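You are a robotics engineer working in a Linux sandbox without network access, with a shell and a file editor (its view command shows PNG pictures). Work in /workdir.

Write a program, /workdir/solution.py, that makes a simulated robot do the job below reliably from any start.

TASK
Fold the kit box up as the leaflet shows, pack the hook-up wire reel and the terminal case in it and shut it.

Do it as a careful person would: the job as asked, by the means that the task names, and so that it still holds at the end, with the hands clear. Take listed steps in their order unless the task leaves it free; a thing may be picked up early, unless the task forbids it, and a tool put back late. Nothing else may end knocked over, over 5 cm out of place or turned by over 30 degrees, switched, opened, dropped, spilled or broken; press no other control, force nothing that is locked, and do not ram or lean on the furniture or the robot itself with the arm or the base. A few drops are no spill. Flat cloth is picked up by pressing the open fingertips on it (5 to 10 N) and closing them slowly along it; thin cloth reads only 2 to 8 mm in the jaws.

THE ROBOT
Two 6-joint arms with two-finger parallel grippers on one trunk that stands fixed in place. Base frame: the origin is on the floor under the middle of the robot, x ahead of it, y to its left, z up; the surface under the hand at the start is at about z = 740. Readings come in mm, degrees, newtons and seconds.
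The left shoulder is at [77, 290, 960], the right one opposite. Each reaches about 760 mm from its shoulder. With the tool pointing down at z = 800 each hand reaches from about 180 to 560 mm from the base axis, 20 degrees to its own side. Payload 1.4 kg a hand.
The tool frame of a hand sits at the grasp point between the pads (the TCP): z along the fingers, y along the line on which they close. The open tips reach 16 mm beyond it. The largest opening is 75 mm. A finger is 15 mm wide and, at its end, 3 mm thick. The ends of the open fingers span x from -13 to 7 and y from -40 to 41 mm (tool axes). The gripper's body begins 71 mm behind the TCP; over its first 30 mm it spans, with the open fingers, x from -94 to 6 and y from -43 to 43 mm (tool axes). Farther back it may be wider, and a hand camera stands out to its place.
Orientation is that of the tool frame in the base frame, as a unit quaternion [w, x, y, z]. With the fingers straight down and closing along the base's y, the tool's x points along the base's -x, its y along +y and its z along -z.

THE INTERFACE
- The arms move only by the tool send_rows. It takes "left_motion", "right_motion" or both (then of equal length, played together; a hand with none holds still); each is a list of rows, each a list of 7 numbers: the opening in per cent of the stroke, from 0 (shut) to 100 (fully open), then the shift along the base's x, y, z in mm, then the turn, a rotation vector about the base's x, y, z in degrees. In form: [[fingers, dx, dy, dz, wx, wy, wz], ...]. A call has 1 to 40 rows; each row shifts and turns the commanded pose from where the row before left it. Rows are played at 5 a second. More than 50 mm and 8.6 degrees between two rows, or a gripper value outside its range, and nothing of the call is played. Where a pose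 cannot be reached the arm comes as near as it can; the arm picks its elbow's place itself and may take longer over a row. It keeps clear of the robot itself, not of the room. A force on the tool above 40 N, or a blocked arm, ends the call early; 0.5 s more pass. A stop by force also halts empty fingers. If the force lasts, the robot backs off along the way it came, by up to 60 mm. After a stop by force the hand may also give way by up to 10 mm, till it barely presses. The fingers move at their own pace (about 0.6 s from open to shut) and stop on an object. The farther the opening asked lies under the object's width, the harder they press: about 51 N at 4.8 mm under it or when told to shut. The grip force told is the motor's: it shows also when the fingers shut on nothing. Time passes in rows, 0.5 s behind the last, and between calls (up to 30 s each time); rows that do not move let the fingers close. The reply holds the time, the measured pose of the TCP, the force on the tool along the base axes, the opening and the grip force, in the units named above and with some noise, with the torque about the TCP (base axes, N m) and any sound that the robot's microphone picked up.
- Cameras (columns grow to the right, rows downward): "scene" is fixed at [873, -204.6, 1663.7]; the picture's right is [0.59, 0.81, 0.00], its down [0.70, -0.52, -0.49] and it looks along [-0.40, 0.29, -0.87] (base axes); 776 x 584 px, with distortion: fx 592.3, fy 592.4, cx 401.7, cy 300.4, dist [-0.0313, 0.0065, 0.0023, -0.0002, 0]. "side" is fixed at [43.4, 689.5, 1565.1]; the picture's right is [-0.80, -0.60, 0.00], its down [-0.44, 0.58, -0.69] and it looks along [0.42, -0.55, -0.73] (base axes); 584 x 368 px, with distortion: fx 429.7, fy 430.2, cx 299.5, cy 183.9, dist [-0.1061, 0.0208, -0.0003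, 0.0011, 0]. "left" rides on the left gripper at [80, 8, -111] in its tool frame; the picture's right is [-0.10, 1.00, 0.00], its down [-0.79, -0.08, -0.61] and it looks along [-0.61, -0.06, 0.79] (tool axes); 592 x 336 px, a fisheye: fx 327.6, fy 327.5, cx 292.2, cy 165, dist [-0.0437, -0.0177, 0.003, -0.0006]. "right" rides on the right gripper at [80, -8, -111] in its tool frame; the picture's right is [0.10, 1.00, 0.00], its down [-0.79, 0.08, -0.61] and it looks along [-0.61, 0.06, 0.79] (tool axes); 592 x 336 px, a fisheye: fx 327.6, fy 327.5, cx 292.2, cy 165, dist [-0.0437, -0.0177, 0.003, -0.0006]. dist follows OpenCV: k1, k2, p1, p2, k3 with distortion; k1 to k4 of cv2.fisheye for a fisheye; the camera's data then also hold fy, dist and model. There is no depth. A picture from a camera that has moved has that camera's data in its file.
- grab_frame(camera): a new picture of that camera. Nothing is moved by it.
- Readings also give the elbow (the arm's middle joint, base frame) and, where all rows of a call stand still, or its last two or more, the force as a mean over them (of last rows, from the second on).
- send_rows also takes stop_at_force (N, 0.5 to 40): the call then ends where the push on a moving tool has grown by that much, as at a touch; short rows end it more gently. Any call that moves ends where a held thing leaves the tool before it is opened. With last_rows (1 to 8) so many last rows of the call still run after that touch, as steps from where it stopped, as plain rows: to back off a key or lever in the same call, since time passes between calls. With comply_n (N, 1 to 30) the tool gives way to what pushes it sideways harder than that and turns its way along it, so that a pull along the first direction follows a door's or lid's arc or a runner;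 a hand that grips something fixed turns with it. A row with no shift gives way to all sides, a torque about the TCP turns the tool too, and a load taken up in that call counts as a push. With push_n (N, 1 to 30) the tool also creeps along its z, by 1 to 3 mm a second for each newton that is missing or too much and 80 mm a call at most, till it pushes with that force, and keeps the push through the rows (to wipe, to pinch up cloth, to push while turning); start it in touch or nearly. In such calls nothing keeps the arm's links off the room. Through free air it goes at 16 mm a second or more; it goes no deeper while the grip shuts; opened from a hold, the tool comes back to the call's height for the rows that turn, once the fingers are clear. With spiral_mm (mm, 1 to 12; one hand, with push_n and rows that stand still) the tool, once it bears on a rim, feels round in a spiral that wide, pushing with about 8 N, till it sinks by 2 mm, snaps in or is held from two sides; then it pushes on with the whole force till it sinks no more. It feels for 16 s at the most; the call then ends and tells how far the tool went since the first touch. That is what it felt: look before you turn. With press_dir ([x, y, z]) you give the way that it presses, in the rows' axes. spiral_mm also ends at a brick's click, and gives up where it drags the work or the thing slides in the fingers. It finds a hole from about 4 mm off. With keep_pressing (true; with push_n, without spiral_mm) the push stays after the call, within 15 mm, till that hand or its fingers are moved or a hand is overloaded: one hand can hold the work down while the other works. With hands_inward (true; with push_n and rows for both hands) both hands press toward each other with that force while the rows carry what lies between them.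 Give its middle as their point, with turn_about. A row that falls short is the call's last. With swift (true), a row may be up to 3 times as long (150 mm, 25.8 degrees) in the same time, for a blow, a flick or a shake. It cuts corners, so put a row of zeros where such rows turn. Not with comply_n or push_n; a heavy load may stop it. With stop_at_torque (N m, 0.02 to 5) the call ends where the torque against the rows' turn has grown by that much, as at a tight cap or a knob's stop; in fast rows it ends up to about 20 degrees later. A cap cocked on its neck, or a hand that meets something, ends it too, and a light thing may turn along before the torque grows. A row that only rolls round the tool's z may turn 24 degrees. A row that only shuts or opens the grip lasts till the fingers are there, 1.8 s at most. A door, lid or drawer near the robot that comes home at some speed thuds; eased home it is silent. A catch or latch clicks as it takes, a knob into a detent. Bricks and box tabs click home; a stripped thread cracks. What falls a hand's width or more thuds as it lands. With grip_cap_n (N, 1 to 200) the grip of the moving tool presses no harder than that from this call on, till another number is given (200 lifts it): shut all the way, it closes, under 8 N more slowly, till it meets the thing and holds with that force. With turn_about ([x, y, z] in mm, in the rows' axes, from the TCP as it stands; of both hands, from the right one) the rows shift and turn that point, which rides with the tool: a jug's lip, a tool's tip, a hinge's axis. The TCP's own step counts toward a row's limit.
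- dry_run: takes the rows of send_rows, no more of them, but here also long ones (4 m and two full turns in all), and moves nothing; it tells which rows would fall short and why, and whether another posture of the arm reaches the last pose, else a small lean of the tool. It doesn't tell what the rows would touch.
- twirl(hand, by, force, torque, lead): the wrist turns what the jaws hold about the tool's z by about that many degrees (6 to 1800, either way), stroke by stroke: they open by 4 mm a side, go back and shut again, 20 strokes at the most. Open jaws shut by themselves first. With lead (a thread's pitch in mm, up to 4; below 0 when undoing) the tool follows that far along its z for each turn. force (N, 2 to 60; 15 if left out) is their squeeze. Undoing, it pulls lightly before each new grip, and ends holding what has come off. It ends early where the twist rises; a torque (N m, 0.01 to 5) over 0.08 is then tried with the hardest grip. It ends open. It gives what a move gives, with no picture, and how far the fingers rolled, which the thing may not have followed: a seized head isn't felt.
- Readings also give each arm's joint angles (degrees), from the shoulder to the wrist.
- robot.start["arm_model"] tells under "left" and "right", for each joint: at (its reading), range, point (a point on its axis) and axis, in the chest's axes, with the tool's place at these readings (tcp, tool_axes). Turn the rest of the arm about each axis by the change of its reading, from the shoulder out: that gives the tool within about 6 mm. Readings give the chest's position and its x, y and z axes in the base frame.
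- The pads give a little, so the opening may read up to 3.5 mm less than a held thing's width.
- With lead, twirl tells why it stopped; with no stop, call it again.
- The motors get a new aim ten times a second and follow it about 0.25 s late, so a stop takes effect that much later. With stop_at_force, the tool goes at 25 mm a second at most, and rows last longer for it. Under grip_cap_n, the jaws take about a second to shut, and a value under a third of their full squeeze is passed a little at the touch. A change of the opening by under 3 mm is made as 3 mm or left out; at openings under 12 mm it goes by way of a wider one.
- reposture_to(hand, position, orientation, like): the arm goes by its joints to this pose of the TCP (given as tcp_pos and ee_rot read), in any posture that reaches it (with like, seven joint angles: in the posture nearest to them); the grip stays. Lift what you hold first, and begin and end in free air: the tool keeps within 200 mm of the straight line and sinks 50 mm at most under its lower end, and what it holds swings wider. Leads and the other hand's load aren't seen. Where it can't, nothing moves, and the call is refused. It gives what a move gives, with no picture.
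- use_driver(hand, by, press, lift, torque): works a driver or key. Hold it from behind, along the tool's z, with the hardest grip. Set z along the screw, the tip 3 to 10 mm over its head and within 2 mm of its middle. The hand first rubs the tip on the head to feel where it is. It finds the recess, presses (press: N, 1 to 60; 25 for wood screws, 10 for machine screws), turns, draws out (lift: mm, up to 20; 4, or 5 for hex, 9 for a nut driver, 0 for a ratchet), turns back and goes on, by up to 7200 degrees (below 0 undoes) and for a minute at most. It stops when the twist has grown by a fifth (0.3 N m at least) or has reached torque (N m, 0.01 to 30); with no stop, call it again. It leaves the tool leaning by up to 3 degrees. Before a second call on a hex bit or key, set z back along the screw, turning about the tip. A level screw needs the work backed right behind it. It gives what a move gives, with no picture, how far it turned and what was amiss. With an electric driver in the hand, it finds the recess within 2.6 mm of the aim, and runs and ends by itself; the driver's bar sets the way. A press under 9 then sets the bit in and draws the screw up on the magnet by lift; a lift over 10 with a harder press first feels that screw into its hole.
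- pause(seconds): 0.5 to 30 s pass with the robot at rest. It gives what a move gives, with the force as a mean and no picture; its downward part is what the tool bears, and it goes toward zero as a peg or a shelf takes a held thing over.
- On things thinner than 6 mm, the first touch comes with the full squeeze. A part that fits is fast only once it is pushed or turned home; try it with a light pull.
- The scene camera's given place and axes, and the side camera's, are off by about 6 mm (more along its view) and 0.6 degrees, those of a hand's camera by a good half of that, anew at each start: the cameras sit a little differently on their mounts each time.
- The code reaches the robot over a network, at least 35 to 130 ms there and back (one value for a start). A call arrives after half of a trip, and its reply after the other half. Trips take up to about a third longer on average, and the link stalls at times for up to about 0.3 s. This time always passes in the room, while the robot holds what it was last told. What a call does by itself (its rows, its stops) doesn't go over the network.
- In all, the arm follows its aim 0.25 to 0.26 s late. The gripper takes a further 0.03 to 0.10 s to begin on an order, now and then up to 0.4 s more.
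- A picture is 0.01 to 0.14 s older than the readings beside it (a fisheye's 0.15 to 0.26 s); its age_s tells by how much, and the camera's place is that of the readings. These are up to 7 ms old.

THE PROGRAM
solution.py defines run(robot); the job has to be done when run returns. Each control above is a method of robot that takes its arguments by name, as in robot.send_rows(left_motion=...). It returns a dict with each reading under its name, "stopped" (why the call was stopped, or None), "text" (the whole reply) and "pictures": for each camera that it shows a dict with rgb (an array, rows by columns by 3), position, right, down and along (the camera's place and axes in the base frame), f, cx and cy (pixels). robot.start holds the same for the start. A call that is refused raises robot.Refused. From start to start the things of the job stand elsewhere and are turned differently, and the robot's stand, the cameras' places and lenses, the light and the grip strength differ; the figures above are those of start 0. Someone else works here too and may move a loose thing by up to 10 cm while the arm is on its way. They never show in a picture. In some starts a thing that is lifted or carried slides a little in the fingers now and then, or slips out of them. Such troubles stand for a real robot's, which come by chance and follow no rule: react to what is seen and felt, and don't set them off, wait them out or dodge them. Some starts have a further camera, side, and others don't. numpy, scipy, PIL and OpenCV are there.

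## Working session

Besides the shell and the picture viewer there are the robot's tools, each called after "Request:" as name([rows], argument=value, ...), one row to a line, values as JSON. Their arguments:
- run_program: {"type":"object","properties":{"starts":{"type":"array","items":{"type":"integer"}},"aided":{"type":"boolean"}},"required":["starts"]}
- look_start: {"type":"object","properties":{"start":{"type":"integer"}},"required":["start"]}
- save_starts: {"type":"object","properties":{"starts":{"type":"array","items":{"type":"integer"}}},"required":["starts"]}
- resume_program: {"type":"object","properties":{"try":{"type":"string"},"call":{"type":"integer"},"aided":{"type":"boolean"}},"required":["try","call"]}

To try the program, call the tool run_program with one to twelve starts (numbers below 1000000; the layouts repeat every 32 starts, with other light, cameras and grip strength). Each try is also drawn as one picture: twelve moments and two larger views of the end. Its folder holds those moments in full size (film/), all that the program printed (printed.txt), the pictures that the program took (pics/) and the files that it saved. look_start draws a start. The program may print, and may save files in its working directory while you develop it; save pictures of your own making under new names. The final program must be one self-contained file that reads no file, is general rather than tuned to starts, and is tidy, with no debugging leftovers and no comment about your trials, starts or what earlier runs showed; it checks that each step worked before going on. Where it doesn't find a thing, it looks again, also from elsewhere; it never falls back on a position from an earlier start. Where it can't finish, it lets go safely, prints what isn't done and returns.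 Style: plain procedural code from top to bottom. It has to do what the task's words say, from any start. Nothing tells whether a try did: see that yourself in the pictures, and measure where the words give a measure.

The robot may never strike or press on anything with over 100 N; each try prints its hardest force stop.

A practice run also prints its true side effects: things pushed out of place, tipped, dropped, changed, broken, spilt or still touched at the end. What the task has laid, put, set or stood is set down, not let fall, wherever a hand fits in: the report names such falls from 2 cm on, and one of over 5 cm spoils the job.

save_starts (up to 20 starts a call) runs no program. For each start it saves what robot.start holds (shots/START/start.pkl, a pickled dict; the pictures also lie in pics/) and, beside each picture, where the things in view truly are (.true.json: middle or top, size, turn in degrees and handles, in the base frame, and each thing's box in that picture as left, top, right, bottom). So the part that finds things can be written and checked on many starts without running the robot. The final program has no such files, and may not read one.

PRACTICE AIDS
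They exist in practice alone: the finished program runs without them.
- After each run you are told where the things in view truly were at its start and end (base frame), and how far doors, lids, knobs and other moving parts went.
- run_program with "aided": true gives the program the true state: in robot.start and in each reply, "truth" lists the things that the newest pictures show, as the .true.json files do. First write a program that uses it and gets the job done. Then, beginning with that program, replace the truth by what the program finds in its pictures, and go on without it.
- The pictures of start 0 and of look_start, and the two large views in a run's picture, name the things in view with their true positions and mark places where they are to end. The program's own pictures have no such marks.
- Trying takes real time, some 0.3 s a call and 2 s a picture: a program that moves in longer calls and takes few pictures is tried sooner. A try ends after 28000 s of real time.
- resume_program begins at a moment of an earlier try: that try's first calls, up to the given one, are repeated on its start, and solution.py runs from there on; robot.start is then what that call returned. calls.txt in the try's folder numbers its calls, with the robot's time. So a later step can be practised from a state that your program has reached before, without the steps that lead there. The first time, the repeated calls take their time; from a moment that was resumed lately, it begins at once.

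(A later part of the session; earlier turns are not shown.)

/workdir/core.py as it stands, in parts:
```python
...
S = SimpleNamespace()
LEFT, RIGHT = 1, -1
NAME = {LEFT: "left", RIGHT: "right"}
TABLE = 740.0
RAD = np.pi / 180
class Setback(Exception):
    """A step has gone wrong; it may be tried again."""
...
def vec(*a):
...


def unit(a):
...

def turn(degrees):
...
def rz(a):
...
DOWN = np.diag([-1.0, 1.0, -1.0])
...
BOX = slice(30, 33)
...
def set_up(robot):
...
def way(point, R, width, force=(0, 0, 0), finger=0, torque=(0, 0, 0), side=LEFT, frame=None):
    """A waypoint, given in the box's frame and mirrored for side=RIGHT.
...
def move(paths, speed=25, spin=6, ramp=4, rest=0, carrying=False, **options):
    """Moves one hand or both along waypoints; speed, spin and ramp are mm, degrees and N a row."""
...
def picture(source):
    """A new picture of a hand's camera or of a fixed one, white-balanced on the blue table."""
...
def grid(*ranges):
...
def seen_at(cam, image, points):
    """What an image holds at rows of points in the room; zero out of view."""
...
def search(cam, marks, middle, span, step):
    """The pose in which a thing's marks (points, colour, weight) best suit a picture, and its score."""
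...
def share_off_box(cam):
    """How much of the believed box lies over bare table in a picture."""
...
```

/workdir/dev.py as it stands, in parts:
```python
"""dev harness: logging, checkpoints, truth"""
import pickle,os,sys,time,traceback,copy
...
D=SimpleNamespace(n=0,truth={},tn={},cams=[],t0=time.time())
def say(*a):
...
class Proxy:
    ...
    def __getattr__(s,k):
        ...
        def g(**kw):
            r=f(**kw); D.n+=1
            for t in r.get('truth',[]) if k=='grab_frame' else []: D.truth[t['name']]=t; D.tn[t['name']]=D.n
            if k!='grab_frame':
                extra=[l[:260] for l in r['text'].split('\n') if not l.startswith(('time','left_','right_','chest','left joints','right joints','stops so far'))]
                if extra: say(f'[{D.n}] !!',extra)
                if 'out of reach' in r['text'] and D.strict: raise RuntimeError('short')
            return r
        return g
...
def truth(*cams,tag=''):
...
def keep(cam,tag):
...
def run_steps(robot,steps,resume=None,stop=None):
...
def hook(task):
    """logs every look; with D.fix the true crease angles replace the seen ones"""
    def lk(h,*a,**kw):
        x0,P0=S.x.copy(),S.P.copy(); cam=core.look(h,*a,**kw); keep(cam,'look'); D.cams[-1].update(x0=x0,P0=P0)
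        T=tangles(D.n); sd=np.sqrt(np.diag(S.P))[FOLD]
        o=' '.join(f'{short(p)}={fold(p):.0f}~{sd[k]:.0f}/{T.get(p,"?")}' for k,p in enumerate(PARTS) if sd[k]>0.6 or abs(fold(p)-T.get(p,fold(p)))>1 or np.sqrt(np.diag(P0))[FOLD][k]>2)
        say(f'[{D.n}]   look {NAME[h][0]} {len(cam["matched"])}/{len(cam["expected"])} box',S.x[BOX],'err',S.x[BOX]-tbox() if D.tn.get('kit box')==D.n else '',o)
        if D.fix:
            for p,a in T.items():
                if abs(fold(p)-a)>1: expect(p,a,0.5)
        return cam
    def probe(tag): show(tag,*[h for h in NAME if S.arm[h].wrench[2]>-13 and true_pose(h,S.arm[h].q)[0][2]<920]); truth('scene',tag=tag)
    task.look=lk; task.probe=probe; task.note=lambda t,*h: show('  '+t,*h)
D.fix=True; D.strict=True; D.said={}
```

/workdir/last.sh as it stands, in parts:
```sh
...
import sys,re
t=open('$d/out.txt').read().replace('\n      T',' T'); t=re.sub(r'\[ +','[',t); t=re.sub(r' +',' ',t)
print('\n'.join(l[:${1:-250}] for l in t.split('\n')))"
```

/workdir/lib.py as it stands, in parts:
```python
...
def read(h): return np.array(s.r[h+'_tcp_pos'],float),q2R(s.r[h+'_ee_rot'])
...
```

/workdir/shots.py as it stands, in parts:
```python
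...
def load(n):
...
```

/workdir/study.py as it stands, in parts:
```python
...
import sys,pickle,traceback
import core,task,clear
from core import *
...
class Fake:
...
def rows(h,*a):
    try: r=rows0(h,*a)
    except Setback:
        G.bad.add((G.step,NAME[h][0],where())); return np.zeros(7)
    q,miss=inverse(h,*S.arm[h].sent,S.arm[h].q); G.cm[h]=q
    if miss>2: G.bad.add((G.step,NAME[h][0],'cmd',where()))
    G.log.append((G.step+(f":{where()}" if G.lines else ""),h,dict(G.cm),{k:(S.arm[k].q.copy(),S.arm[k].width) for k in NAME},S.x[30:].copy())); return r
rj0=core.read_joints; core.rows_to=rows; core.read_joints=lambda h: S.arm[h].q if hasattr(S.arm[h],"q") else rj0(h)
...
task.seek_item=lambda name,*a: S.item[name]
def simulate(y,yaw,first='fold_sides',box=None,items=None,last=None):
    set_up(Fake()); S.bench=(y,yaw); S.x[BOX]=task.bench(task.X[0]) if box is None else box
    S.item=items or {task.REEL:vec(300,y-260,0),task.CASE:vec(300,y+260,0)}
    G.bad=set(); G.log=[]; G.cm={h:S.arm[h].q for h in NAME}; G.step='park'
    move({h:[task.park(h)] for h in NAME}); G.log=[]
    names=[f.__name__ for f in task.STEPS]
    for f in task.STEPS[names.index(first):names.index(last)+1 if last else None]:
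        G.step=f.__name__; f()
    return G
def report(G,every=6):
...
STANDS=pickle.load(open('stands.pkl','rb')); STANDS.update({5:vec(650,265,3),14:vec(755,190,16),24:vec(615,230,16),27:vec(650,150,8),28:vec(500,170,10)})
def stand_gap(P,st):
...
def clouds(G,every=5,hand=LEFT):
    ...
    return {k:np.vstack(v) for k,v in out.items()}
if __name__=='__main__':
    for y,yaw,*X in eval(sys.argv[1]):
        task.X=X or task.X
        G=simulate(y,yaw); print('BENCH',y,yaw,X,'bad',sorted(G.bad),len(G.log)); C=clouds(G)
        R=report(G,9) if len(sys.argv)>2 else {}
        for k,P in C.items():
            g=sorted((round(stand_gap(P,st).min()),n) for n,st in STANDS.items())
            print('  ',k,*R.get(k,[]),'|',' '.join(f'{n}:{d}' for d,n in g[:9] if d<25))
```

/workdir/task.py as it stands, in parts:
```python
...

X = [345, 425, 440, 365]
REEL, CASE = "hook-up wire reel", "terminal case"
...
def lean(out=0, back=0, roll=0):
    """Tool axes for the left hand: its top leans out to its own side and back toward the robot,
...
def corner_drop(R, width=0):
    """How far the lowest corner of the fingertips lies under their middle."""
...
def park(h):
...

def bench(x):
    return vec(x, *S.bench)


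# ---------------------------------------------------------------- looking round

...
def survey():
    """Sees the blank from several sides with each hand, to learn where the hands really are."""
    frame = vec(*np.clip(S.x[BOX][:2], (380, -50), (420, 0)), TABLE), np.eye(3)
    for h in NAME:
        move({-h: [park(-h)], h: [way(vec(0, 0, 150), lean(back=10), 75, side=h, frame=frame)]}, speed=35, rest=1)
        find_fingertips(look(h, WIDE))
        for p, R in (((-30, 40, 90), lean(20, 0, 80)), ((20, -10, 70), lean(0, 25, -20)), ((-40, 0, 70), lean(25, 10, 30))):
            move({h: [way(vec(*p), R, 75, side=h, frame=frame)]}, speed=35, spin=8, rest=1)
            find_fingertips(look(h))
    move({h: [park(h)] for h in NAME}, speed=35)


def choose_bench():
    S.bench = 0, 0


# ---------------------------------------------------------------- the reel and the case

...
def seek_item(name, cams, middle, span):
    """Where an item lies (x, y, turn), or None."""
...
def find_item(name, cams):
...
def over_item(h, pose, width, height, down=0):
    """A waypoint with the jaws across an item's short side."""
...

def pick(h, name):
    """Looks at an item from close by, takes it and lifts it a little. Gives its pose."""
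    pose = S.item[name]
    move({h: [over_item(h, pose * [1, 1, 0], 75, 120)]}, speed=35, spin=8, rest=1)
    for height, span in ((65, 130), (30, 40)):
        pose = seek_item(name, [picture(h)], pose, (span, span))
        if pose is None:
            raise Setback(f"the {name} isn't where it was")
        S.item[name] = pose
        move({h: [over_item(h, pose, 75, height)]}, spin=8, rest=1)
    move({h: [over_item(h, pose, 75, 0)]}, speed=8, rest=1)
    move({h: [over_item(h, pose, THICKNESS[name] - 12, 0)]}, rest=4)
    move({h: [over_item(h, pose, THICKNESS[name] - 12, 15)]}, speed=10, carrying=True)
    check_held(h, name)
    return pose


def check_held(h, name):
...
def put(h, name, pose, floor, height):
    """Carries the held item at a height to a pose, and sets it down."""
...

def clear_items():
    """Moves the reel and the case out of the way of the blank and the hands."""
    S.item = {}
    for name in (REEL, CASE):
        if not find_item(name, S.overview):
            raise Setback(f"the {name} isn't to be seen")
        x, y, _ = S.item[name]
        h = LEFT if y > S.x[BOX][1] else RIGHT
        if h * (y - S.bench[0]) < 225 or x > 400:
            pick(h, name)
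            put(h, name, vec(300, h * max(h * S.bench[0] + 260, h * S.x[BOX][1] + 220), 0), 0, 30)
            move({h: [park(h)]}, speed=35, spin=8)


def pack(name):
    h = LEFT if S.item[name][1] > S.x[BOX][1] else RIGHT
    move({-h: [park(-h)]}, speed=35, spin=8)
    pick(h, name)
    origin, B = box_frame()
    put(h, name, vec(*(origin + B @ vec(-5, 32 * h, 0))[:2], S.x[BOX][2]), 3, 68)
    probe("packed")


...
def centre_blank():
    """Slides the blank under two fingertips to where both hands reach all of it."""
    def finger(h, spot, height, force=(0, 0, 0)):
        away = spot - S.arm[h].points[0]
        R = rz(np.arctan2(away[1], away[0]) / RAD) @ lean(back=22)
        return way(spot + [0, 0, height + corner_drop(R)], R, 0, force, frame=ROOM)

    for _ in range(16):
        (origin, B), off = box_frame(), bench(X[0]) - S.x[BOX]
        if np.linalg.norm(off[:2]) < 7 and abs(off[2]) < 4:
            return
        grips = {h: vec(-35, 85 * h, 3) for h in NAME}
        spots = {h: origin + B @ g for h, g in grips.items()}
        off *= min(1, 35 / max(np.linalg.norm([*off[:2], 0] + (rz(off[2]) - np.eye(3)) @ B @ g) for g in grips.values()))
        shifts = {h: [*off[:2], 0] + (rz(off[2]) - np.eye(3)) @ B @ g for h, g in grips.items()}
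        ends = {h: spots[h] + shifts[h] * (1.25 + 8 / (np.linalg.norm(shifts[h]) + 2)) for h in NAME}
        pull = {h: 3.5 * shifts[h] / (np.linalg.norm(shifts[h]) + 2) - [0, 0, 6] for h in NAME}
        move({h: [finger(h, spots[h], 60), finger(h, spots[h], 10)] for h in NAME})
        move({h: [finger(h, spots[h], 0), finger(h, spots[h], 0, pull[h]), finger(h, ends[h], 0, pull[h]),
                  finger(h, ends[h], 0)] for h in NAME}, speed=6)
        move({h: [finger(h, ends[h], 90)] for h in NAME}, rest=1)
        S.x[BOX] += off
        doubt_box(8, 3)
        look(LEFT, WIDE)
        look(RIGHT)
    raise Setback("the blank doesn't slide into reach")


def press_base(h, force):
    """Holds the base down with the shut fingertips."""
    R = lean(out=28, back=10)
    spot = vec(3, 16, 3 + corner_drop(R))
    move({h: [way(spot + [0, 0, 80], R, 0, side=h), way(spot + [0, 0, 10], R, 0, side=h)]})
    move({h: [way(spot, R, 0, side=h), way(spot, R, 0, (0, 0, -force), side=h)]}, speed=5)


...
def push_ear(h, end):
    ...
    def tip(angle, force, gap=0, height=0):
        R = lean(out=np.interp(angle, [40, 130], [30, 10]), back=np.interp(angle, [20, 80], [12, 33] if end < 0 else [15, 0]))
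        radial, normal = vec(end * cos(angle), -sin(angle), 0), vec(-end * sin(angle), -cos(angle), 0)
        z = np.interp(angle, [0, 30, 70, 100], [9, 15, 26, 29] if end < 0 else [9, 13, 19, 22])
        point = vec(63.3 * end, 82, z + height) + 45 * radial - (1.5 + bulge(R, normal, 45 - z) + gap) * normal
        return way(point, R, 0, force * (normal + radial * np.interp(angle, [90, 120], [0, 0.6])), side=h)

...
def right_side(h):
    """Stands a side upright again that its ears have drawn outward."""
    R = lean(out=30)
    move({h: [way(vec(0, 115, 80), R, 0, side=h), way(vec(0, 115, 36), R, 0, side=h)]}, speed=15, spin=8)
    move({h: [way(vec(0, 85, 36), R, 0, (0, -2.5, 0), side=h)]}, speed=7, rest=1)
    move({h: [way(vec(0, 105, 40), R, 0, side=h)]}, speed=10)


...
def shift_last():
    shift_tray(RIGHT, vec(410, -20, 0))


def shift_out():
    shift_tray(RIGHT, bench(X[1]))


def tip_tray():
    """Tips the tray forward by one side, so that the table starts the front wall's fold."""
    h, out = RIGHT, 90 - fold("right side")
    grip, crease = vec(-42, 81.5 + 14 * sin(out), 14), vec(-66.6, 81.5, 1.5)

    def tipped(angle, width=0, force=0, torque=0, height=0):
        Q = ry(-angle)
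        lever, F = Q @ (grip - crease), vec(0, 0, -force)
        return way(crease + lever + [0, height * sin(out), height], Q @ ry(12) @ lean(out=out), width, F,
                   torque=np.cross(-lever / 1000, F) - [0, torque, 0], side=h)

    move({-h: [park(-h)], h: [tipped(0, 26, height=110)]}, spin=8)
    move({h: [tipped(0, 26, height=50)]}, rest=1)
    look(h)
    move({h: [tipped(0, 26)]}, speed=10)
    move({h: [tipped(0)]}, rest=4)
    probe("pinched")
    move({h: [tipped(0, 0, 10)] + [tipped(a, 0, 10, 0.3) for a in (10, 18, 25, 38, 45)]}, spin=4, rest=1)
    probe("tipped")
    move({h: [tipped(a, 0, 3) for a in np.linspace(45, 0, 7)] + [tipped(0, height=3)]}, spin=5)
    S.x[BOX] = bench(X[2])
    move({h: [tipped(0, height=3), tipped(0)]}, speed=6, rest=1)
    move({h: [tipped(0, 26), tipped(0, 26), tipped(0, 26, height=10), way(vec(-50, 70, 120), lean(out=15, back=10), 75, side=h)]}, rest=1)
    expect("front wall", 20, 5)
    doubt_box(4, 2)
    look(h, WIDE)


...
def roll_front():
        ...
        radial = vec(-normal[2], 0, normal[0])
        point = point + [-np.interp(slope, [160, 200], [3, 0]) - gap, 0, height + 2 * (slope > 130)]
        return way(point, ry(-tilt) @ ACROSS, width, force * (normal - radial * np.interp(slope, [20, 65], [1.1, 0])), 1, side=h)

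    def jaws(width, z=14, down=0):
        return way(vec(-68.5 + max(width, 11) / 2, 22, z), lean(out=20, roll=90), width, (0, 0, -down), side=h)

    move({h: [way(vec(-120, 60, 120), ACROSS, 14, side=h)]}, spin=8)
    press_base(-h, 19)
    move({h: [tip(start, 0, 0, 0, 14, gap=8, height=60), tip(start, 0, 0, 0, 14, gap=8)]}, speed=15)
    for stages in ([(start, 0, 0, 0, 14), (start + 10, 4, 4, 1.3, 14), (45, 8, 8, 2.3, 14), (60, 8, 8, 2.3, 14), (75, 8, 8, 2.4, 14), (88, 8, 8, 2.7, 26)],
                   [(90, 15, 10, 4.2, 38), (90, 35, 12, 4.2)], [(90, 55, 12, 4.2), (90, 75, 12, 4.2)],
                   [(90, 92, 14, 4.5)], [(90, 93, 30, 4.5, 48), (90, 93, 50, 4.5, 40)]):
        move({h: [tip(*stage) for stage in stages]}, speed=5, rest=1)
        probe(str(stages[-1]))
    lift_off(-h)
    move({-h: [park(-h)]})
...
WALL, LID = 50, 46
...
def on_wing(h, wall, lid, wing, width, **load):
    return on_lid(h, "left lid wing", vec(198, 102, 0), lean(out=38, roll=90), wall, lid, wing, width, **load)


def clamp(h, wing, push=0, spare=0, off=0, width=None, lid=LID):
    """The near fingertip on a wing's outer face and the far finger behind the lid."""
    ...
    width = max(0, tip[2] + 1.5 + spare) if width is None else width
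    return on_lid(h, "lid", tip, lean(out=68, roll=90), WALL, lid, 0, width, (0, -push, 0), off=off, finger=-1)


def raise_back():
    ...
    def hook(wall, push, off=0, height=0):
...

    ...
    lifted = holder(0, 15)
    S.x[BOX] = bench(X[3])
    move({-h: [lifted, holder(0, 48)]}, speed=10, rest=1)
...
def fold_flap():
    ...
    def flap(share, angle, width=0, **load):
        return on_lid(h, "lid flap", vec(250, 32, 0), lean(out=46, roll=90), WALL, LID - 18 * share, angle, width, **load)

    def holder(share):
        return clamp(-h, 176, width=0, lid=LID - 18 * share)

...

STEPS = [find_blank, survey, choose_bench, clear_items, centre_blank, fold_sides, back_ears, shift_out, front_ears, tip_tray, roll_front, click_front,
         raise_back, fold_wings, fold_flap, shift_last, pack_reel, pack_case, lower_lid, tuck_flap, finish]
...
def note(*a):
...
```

```bash
cd /workdir && python3 - <<'E'
s=open('task.py').read()
s=s.replace("back=np.interp(angle, [20, 80], [12, 33] if end < 0 else [15, 0]))","back=np.interp(angle, [20, 80], [12, 33] if end < 0 else [15, 0]),\n                 roll=15 * (end > 0))")
s=s.replace('''    R = lean(out=30)
    move({h: [way(vec(0, 115, 80), R, 0, side=h), way(vec(0, 115, 36), R, 0, side=h)]}, speed=15, spin=8)
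    move({h: [way(vec(0, 85, 36), R, 0, (0, -2.5, 0), side=h)]}, speed=7, rest=1)
    move({h: [way(vec(0, 105, 40), R, 0, side=h)]}, speed=10)''','''    R = lean(out=30, back=12)
    move({h: [way(vec(-15, 110, 80), R, 0, side=h), way(vec(-15, 110, 36), R, 0, side=h)]}, speed=15, spin=8)
    move({h: [way(vec(-15, 85, 36), R, 0, (0, -2.5, 0), side=h)]}, speed=7, rest=1)
    move({h: [way(vec(-15, 105, 40), R, 0, side=h)]}, speed=10)''')
s=s.replace('vec(198, 102, 0), lean(out=38, roll=90)','vec(198, 102, 0), lean(out=44, roll=90)')
s=s.replace("def clamp(h, wing, push=0, spare=0, off=0, width=None, lid=LID):","def clamp(h, wing, push=0, spare=0, off=0, width=None, wall=WALL, lid=LID):").replace("lean(out=68, roll=90), WALL, lid, 0,","lean(out=68, roll=90), wall, lid, 0,")
s=s.replace("lean(out=46, roll=90), WALL, LID - 18 * share","lean(out=50, roll=90), WALL - 14 * share, LID - 18 * share").replace("width=0, lid=LID - 18 * share","width=0, wall=WALL - 14 * share, lid=LID - 18 * share")
s=s.replace("X = [345, 425, 440, 365]","X = [345, 425, 440, 375]")
open('task.py','w').write(s)
E
python3 study.py "[(20,0),(-70,0)]" 1
```

```text
BENCH 20 0 [] bad [] 1938
   fold_sides 69 64 (23, 'l', 4) (-364, 'r') | 18:-48 19:-24 1:-8 31:0 6:6 21:20
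   back_ears 64 56 (38, 'l', 3) (-438, 'r') | 18:-48 19:-24 1:-8 31:0 6:6 2:11 21:20
   shift_out 139 87 (45, 'r', 4) (-415, 'r') | 31:-57 18:-54 1:-31 19:-24 6:-18 21:-16 15:1 7:4 8:5
   front_ears 73 52 (29, 'l', 4) (-403, 'l') | 31:-57 18:-54 1:-31 19:-21 6:-18 21:-16 15:1 7:4 8:5
   tip_tray 163 84 (24, 'r', 4) (-453, 'r') | 31:-62 18:-54 1:-37 6:-31 21:-29 19:-21 8:-6 15:-4 7:4
   roll_front 40 49 (32, 'l', 3) (-407, 'r') | 31:-62 18:-42 1:-37 6:-31 21:-29 19:-19 8:-6 15:-4 7:4
   click_front 203 154 (39, 'l', 4) (-417, 'l') | 31:-62 18:-42 1:-37 6:-31 21:-29 19:-19 8:-6 15:-4 7:4
   raise_back 129 75 (20, 'r', 4) (-399, 'r') | 31:-62 18:-54 1:-37 6:-31 21:-29 19:-26 8:-6 15:-4 7:4
   fold_wings 53 136 (21, 'l', 5) (-403, 'l') | 18:22
   fold_flap 83 129 (6, 'l', 4) (-443, 'r') | 18:10
   shift_last 254 131 (26, 'l', 4) (-387, 'r') | 18:10
   pack_reel 244 101 (33, 'r', 3) (-409, 'r') | 
   pack_case 194 96 (24, 'l', 4) (-452, 'l') | 
   lower_lid 78 52 (22, 'r', 5) (-485, 'r') | 
   tuck_flap 20 105 (30, 'r', 5) (-418, 'r') | 
   finish 307 150 (22, 'r', 4) (-336, 'l') | 
BENCH -70 0 [] bad [] 1954
   fold_sides 53 55 (23, 'l', 4) (-390, 'l') | 
   back_ears 62 64 (36, 'r', 3) (-460, 'l') | 18:13
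   shift_out 161 87 (36, 'l', 4) (-375, 'r') | 21:15
   front_ears 71 52 (25, 'l', 4) (-427, 'l') | 21:15
   tip_tray 143 74 (20, 'r', 4) (-431, 'r') | 21:14 31:22
   roll_front 37 48 (34, 'r', 4) (-434, 'l') | 21:14 31:22
   click_front 115 173 (34, 'l', 4) (-470, 'l') | 21:14 31:22
   raise_back 107 51 (20, 'r', 4) (-471, 'l') | 21:14 31:22
   fold_wings 51 132 (5, 'r', 6) (-439, 'l') | 18:20
   fold_flap 84 132 (8, 'r', 6) (-464, 'r') | 
   shift_last 280 121 (32, 'l', 4) (-397, 'r') | 
   pack_reel 247 97 (21, 'r', 6) (-407, 'r') | 
   pack_case 207 95 (23, 'l', 4) (-434, 'l') | 
   lower_lid 81 47 (22, 'r', 4) (-481, 'r') | 
   tuck_flap 23 95 (31, 'r', 5) (-428, 'r') | 
   finish 343 141 (20, 'r', 4) (-335, 'l') | 
```

```bash
cd /workdir && python3 - <<'E'
from study import *
G=simulate(0,0)
for k,P in clouds(G,3,RIGHT).items():
    o=[]
    for top in (60,130):
        Q=P[P[:,2]-P[:,3]<TABLE+top]
        o.append([int((Q[m,1]-Q[m,3]).min()) if (m:=(Q[:,0]+Q[:,3]>x)).any() else 0 for x in (440,480,520,560,600)])
    print(k,*o)
E
```

```text
fold_sides [-127, -116, -116, -116, -61] [-162, -116, -116, -116, -61]
back_ears [-140, -116, -116, -116, -61] [-204, -204, -170, -116, -61]
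shift_out [-116, -116, -116, -116, -116] [-138, -138, -116, -116, -116]
front_ears [-116, -116, -116, -116, -116] [-204, -200, -116, -116, -116]
tip_tray [-118, -116, -116, -116, -116] [-139, -139, -127, -116, -116]
roll_front [-116, -116, -116, -116, -116] [-125, -125, -116, -116, -116]
click_front [-116, -116, -116, -116, -116] [-116, -116, -116, -116, -116]
raise_back [-228, -197, -197, -196, -160] [-285, -285, -285, -285, -245]
fold_wings [-81, 0, 0, 0, 0] [-307, -274, 0, 0, 0]
fold_flap [-225, -225, -225, 0, 0] [-310, -310, -225, -160, 0]
shift_last [-102, -101, 0, 0, 0] [-148, -147, 0, 0, 0]
pack_reel [-102, -101, 0, 0, 0] [-102, -101, 0, 0, 0]
pack_case [-102, -101, 0, 0, 0] [-102, -101, 0, 0, 0]
lower_lid [-266, -266, -266, -266, -266] [-351, -351, -351, -351, -351]
tuck_flap [-201, -94, 0, 0, 0] [-203, -186, -186, 0, 0]
finish [-102, 0, 0, 0, 0] [-102, 0, 0, 0, 0]
```

```bash
cd /workdir && python3 - <<'E'
s=open('task.py').read()
a=s.index('def bench(x):'); b=s.index('# ---------------------------------------------------------------- looking round')
s=s[:a]+'''def bench(x, rightmost=-75):
    """The box's place at a distance x: as near the middle as the clutter on the table leaves room for box and hands."""
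    ys = np.arange(rightmost, 31, 5)
    u, v = S.clutter[:, 0] - x, S.clutter[:, 1] - ys[:, None]
    in_the_way = (u < 300) & (v > -290) & (v < np.interp(u, [140, 160, 250, 270], [180, 140, 140, 100]))
    return vec(x, ys[np.argmin(in_the_way.sum(1) + abs(ys + 15) / 10)], 0)


'''+s[b:]
a=s.index('def choose_bench():'); b=s.index('# ---------------------------------------------------------------- the reel')
s=s[:a]+'''def map_clutter():
    """Notes the spots of the table that no picture shows as free."""
    spots = grid((450, 760, 10), (-380, 220, 10), (TABLE, TABLE, 1))
    free = np.max([seen_at(cam, cam["table"] + cam["card"], spots[None])[0] for cam in S.overview], 0) > 0.4
    for pose in S.item.values():
        free |= np.linalg.norm(spots[:, :2] - pose[:2], axis=1) < 60
    S.clutter = spots[~free]
    note(f"clutter {len(S.clutter)} bench {bench(345)} {bench(440)}")


'''+s[b:]
a=s.index('def clear_items():'); b=s.index('def pack(name)')
s=s[:a]+'''def find_items():
    S.item = {}
    for name in (REEL, CASE):
        if not find_item(name, S.overview):
            raise Setback(f"the {name} isn't to be seen")
        note(f"{name} {S.item[name]}")


def clear_items():
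    """Moves the reel and the case out of the way of the blank and the hands."""
    for name in (REEL, CASE):
        x, y, _ = S.item[name]
        h = LEFT if y > S.x[BOX][1] else RIGHT
        aside = max(h * bench(345)[1], h * bench(440)[1], h * S.x[BOX][1] - 15) + 235
        if h * y < aside - 10 or x > 345:
            pick(h, name)
            put(h, name, vec(300, h * (aside + 15), 0), 0, 30)
            move({h: [park(h)]}, speed=35, spin=8)


'''+s[b:]
s=s.replace("survey, choose_bench, clear_items","survey, find_items, map_clutter, clear_items")
s=s.replace("bench(X[0])","bench(345)").replace("bench(X[1])","bench(425)").replace("bench(X[2])","bench(440)").replace("bench(X[3])","bench(375, -55)").replace("vec(410, -20, 0)","bench(410, -25)").replace("X = [345, 425, 440, 375]\n","")
s=s.replace("@ lean(back=22)\n","@ lean(back=np.interp(np.linalg.norm(away[:2]), [330, 480], [3, 22]))\n")
s=s.replace("grips = {h: vec(-35, 85 * h, 3) for h in NAME}","grips = {h: vec(np.clip(385 - origin[0], -35, 30), 85 * h, 3) for h in NAME}")
open('task.py','w').write(s)
s=open('study.py').read()
s=s.replace("def simulate(y,yaw,first='fold_sides',box=None,items=None,last=None):","def simulate(n,first='survey',last=None):")
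s=s.replace("    set_up(Fake()); S.bench=(y,yaw); S.x[BOX]=task.bench(task.X[0]) if box is None else box\n","""    T=shots.load(n); set_up(Fake()); b=T['kit box']; S.x[BOX]=*b['centre'][:2],b['yaw']+90
    P=grid((450,760,10),(-380,220,10),(TABLE,TABLE,1)); L=(P-[*STANDS[n][:2],TABLE])@rz(STANDS[n][2]); S.clutter=P[(L[:,0]>0)&(L[:,1]>0)]
    task.find_items=task.map_clutter=None
""")
s=s.replace("    S.item=items or {task.REEL:vec(300,y-260,0),task.CASE:vec(300,y+260,0)}\n","    S.item={k:vec(*T[k]['centre'][:2],(T[k]['yaw']+90)*(k==task.CASE)) for k in (task.REEL,task.CASE)}\n")
s=s.replace("G.step=f.__name__; f()","G.step=f.__name__\n        if G.step not in('find_items','map_clutter'): f()").replace("import core,task,clear","import core,task,clear,shots")
s=s.replace("S.x[30:].copy()))","np.r_[S.x[30:]]))")
s=s[:s.index("if __name__")]+'''if __name__=='__main__':
    for n in eval(sys.argv[1]):
        G=simulate(n,last=sys.argv[2] if len(sys.argv)>2 else None); o=[]
        R=report(G,7); C=clouds(G); CR=clouds(G,5,RIGHT)
        for k,P in C.items():
            g,pl,lim,ext=R.get(k,(99,99,(99,),(0,))); st=stand_gap(P,STANDS[n]).min()
            bad=[f'gap{g}']*(g<38 and k!='tuck_flap')+[f'plat{pl}']*(pl<45)+[f'lim{lim}']*(lim[0]<12)+[f'ext{ext}']*(ext[0]<-495)+[f'stand{st:.0f}']*int(st<15)
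            if k not in('survey','clear_items','pack_reel','pack_case','lower_lid','tuck_flap','finish') and G.aside:
                Q=np.r_[P,CR[k]]
                d=min((np.hypot(np.maximum(np.linalg.norm(Q[:,:2]-p[:2],axis=1)-33,0),np.maximum(Q[:,2]-758,0))-Q[:,3]).min() for p in G.aside)
                bad+=[f'item{d:.0f}']*int(d<15)
            if bad: o.append(k+':'+','.join(bad))
        print(n,task.bench(345)[1],task.bench(440)[1],sorted(G.bad),*o,flush=True)
'''
s=s.replace("        if G.step not in('find_items','map_clutter'): f()","        if G.step not in('find_items','map_clutter'): f()\n        if G.step=='clear_items': G.aside=list(S.item.values())")
open('study.py','w').write(s)
E
(python3 study.py "range(0,32,2)" > /tmp/a.txt 2>&1 &  python3 study.py "range(1,32,2)" > /tmp/b.txt 2>&1; wait); sort -n /tmp/a.txt /tmp/b.txt | cut -c1-260
```

```text
0 -15.0 -15.0 [] survey:lim(10, 'l', 4),ext(-502, 'l') centre_blank:gap0 roll_front:gap27 fold_wings:gap34 fold_flap:lim(11, 'l', 4)
1 -50.0 -70.0 [] survey:lim(5, 'l', 4),ext(-512, 'l') centre_blank:gap2 roll_front:gap37 fold_wings:gap30
2 -15.0 -15.0 [] survey:lim(5, 'l', 4),ext(-512, 'l'),stand12 clear_items:stand12 centre_blank:gap6,stand12 roll_front:gap27 fold_wings:gap34 fold_flap:lim(11, 'l', 4)
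3 -15.0 -15.0 [] survey:stand10 clear_items:stand10 centre_blank:gap4,stand10 fold_sides:gap37 roll_front:gap35,plat41 fold_wings:gap37
4 -15.0 -15.0 [] survey:lim(6, 'l', 4),ext(-510, 'l') centre_blank:gap-2 fold_sides:gap11 fold_wings:gap37 fold_flap:lim(4, 'l', 4)
5 -15.0 -15.0 [] centre_blank:gap8 fold_flap:lim(9, 'l', 4)
6 -15.0 -50.0 [] centre_blank:gap11 roll_front:gap33,plat41 fold_flap:lim(10, 'r', 4),ext(-497, 'r')
7 -15.0 -15.0 [('survey', 'l', 66)] centre_blank:gap-1 fold_sides:gap32 roll_front:gap35,plat41 fold_wings:gap37
8 -15.0 -50.0 [] centre_blank:gap11 fold_sides:gap24
9 -15.0 -15.0 [] centre_blank:gap5
10 -15.0 -15.0 [] centre_blank:gap9 roll_front:gap31 fold_wings:gap34 fold_flap:lim(9, 'l', 4)
11 -15.0 -15.0 [] centre_blank:gap9 pack_case:lim(7, 'l', 6)
12 -15.0 -15.0 [('survey', 'l', 66)] centre_blank:gap3 roll_front:gap27 fold_wings:gap34 fold_flap:lim(11, 'l', 4)
13 -15.0 -15.0 [] centre_blank:gap0 fold_sides:gap14 roll_front:gap35,plat41 fold_wings:gap37
14 -15.0 -15.0 [] survey:stand1 clear_items:lim(11, 'l', 6),stand1 centre_blank:gap4,stand1
15 -15.0 -15.0 [] survey:lim(0, 'l', 4),ext(-516, 'l') centre_blank:gap0 roll_front:gap31 fold_wings:gap34 fold_flap:lim(9, 'l', 4)
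16 -15.0 -15.0 [] clear_items:lim(6, 'l', 6) centre_blank:gap12 roll_front:gap35,plat38 fold_flap:lim(7, 'l', 4) pack_case:lim(6, 'l', 6)
17 -15.0 -15.0 [] survey:lim(9, 'l', 4),ext(-506, 'l') centre_blank:gap-2 fold_sides:gap20 fold_wings:gap37 fold_flap:lim(4, 'l', 4)
18 -70.0 -70.0 [] survey:lim(8, 'l', 4),ext(-506, 'l') centre_blank:gap14 back_ears:stand13 roll_front:gap33 raise_back:stand14 fold_flap:lim(10, 'r', 4),ext(-497, 'r')
19 -30.0 -70.0 [] survey:lim(8, 'l', 4),ext(-508, 'l'),stand-0 clear_items:stand-0 centre_blank:gap0,stand-0 fold_sides:gap36 roll_front:gap33 fold_flap:lim(10, 'r', 4),ext(-497, 'r') lower_lid:ext(-501, 'r')
20 -15.0 -15.0 [] survey:lim(6, 'l', 4),ext(-511, 'l') centre_blank:gap2 roll_front:gap27 fold_wings:gap34 fold_flap:lim(11, 'l', 4)
21 -15.0 -70.0 [] centre_blank:gap13 shift_out:stand15 front_ears:stand15 tip_tray:stand14 roll_front:stand14 click_front:stand14 raise_back:stand14
22 -15.0 -15.0 [] centre_blank:gap11 fold_sides:gap36 roll_front:gap35,plat41 fold_wings:gap37
23 -15.0 -15.0 [] survey:lim(11, 'l', 4),ext(-500, 'l') centre_blank:gap1 roll_front:gap31 fold_wings:gap34 fold_flap:lim(9, 'l', 4)
24 -15.0 -15.0 [] centre_blank:gap14 roll_front:gap27 fold_wings:gap34 fold_flap:lim(11, 'l', 4) lower_lid:ext(-500, 'r')
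25 -15.0 -15.0 [] centre_blank:gap4 fold_sides:gap16 roll_front:gap35,plat41 fold_wings:gap37
26 -15.0 -15.0 [] survey:stand-2 clear_items:stand-2 centre_blank:gap5,stand-2 roll_front:gap27 fold_wings:gap34 fold_flap:lim(11, 'l', 4) lower_lid:ext(-500, 'r')
27 -15.0 -15.0 [] survey:ext(-498, 'l') centre_blank:gap20 fold_flap:lim(9, 'l', 4)
28 -15.0 -15.0 [] centre_blank:gap7 fold_flap:lim(9, 'l', 4)
29 -15.0 -15.0 [] centre_blank:gap21 roll_front:gap35,plat41 fold_wings:gap37
30 -15.0 -15.0 [('pack_case', 'l', 127), ('pack_case', 'l', 128), ('pack_case', 'l', 129), ('pack_case', 'l', 130)] centre_blank:gap16 roll_front:gap35,plat41 fold_wings:gap37 pack_case:lim(-3, 'l', 6)
31 -40.0 -70.0 [] survey:stand-10 clear_items:stand-10 centre_blank:gap8,stand-10 fold_sides:gap26 roll_front:gap26 fold_flap:lim(7, 'l', 4)
```

```bash
cd /workdir && python3 - <<'E'
s=open('task.py').read()
s=s.replace('''        R = rz(np.arctan2(away[1], away[0]) / RAD) @ lean(back=np.interp(np.linalg.norm(away[:2]), [330, 480], [3, 22]))
''','''        R = turn(unit([away[1], -away[0], 0]) * np.interp(np.linalg.norm(away[:2]), [300, 500], [8, 26])) @ DOWN
''')
s=s.replace("(380, -50), (420, 0)","(380, -25), (410, 0)").replace("((20, -10, 70), lean(0, 25, -20))","((20, 0, 70), lean(8, 25, -20))")
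s=s.replace("def press_base(h, force):","def press_base(h, force, aside=16):").replace("spot = vec(3, 16, 3 + corner_drop(R))","spot = vec(3, aside, 3 + corner_drop(R))").replace("press_base(-h, 19)","press_base(-h, 19, 28)")
a=s.index('def pick(h, name)'); b=s.index('    move({h: [over_item(h, pose, 75, 0)]}, speed=8')
s=s[:a]+'''def handy(h, pose, free):
    """An item's pose with the turn that suits the wrist: any turn if that is free, else its own or the opposite one."""
    bearing = np.arctan2(h * pose[1] - 290, pose[0] - 77) / RAD
    return vec(*pose[:2], h * (max(0, bearing + 35) if free else (h * pose[2] - bearing + 15) % 180 + bearing - 15))


def pick(h, name):
    """Looks at an item from close by, takes it and lifts it a little."""
    pose = S.item[name]
    move({h: [over_item(h, handy(h, pose, True), 75, 120)]}, speed=35, spin=8, rest=1)
    for height, span in ((65, 130), (30, 40)):
        pose = seek_item(name, [picture(h)], pose, (span, span))
        if pose is None:
            raise Setback(f"the {name} isn't where it was")
        S.item[name] = pose = handy(h, pose, name == REEL)
        note(f"{name} {pose}")
        move({h: [over_item(h, pose, 75, height)]}, spin=8, rest=1)
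'''+s[b:]
s=s.replace("    check_held(h, name)\n    return pose\n","    check_held(h, name)\n")
s=s.replace("put(h, name, vec(300, h * (aside + 15), 0), 0, 30)","put(h, name, handy(h, vec(300, h * (aside + 15)), True), 0, 30)")
s=s.replace("WALL - 14 * share","WALL - 16 * share")
open('task.py','w').write(s)
s=open('dev.py').read()
s=s.replace('''                if 'out of reach' in r['text'] and D.strict: raise RuntimeError('short')\n''','')
s=s.replace("""say(f'[{D.n}]   look {NAME[h][0]} {len(cam["matched"])}/{len(cam["expected"])} box',S.x[BOX],""","""say(f'[{D.n}]   look {NAME[h][0]} {len(cam["matched"])}/{len(cam["expected"])} off{share_off_box(cam):.2f} box',S.x[BOX],""")
s=s.replace("    task.look=lk;","""    def pic(h):
        cam=core.picture(h); keep(cam,'pic'); say('      items',[(D.truth[k]['centre'],D.truth[k]['yaw']+90,D.truth[k]['tilt']) for k in (task.REEL,task.CASE) if D.tn.get(k)==D.n]); return cam
    task.picture=pic; task.look=lk;""")
s=s.replace("D.fix=True;","D.fix=False;")
open('dev.py','w').write(s)
E
cat > solution.py <<'E'
import sys; sys.path.insert(0,'/workdir')
from dev import *
import task
hook(task)
def run(robot):
    run_steps(robot,task.STEPS,stop='centre_blank')
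E
cat > log.py <<'E'
"""log.py RUN [from_checkpoint] [to] [width] [grep]: prints a run's log"""
import sys,re,glob
a=sys.argv[1:]+['']*5
for d in [d for r in a[0].split(',') for d in sorted(glob.glob(f'/workdir/runs/{r}_*'))]:
    try: t=open(d+'/out.txt').read()
    except OSError: continue
    t=t.replace('\n      T',' T').replace('\n      items',' it'); t=re.sub(r'\[ +','[',t); t=re.sub(r' +',' ',t); t=re.sub(r'\.(?=[ \]])','',t).replace('.0,',',').replace('.0]',']').replace('.0)',')')
    if a[1] and 'checkpoint '+a[1] in t: t=t[t.index('checkpoint '+a[1]):].split('\n',1)[1]
    elif a[1] and a[1]!='-': print(d[14:],'never reached'); continue
    if a[2] and 'checkpoint '+a[2] in t: t=t[:t.index('checkpoint '+a[2])+len(a[2])+21]
    print('#',d[14:]); print('\n'.join(l[:int(a[3] or 200)] for l in t.split('\n') if re.search(a[4],l)))
E
(python3 study.py "[1,7,16,30]" > /tmp/a.txt 2>&1 &  python3 study.py "[4,6,14,21]" > /tmp/b.txt 2>&1; wait); sort -n /tmp/a.txt /tmp/b.txt | cut -c1-260
```

```text
1 -50.0 -70.0 [] survey:ext(-496, 'l') fold_wings:gap30
4 -15.0 -15.0 [] survey:ext(-496, 'l') fold_wings:gap37 fold_flap:lim(7, 'l', 4)
6 -15.0 -50.0 [] roll_front:plat37
7 -15.0 -15.0 [] survey:ext(-496, 'l') fold_wings:gap37 fold_flap:ext(-497, 'r')
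14 -15.0 -15.0 [] survey:stand1 clear_items:stand1 centre_blank:stand1 fold_wings:gap37 fold_flap:ext(-497, 'r')
16 -15.0 -15.0 [] fold_wings:gap37 fold_flap:lim(7, 'l', 4)
21 -15.0 -70.0 [] shift_out:stand15 front_ears:stand15 tip_tray:stand14 roll_front:plat37,stand14 click_front:stand14 raise_back:stand14 fold_flap:lim(10, 'l', 4)
30 -15.0 -15.0 [] fold_wings:gap34 lower_lid:ext(-500, 'r')
```

```bash
cd /workdir && sed -i 's/bench(440)/bench(448)/g' task.py && sed -i "s/,stop='centre_blank'//" solution.py
```

```text
(no output)
```

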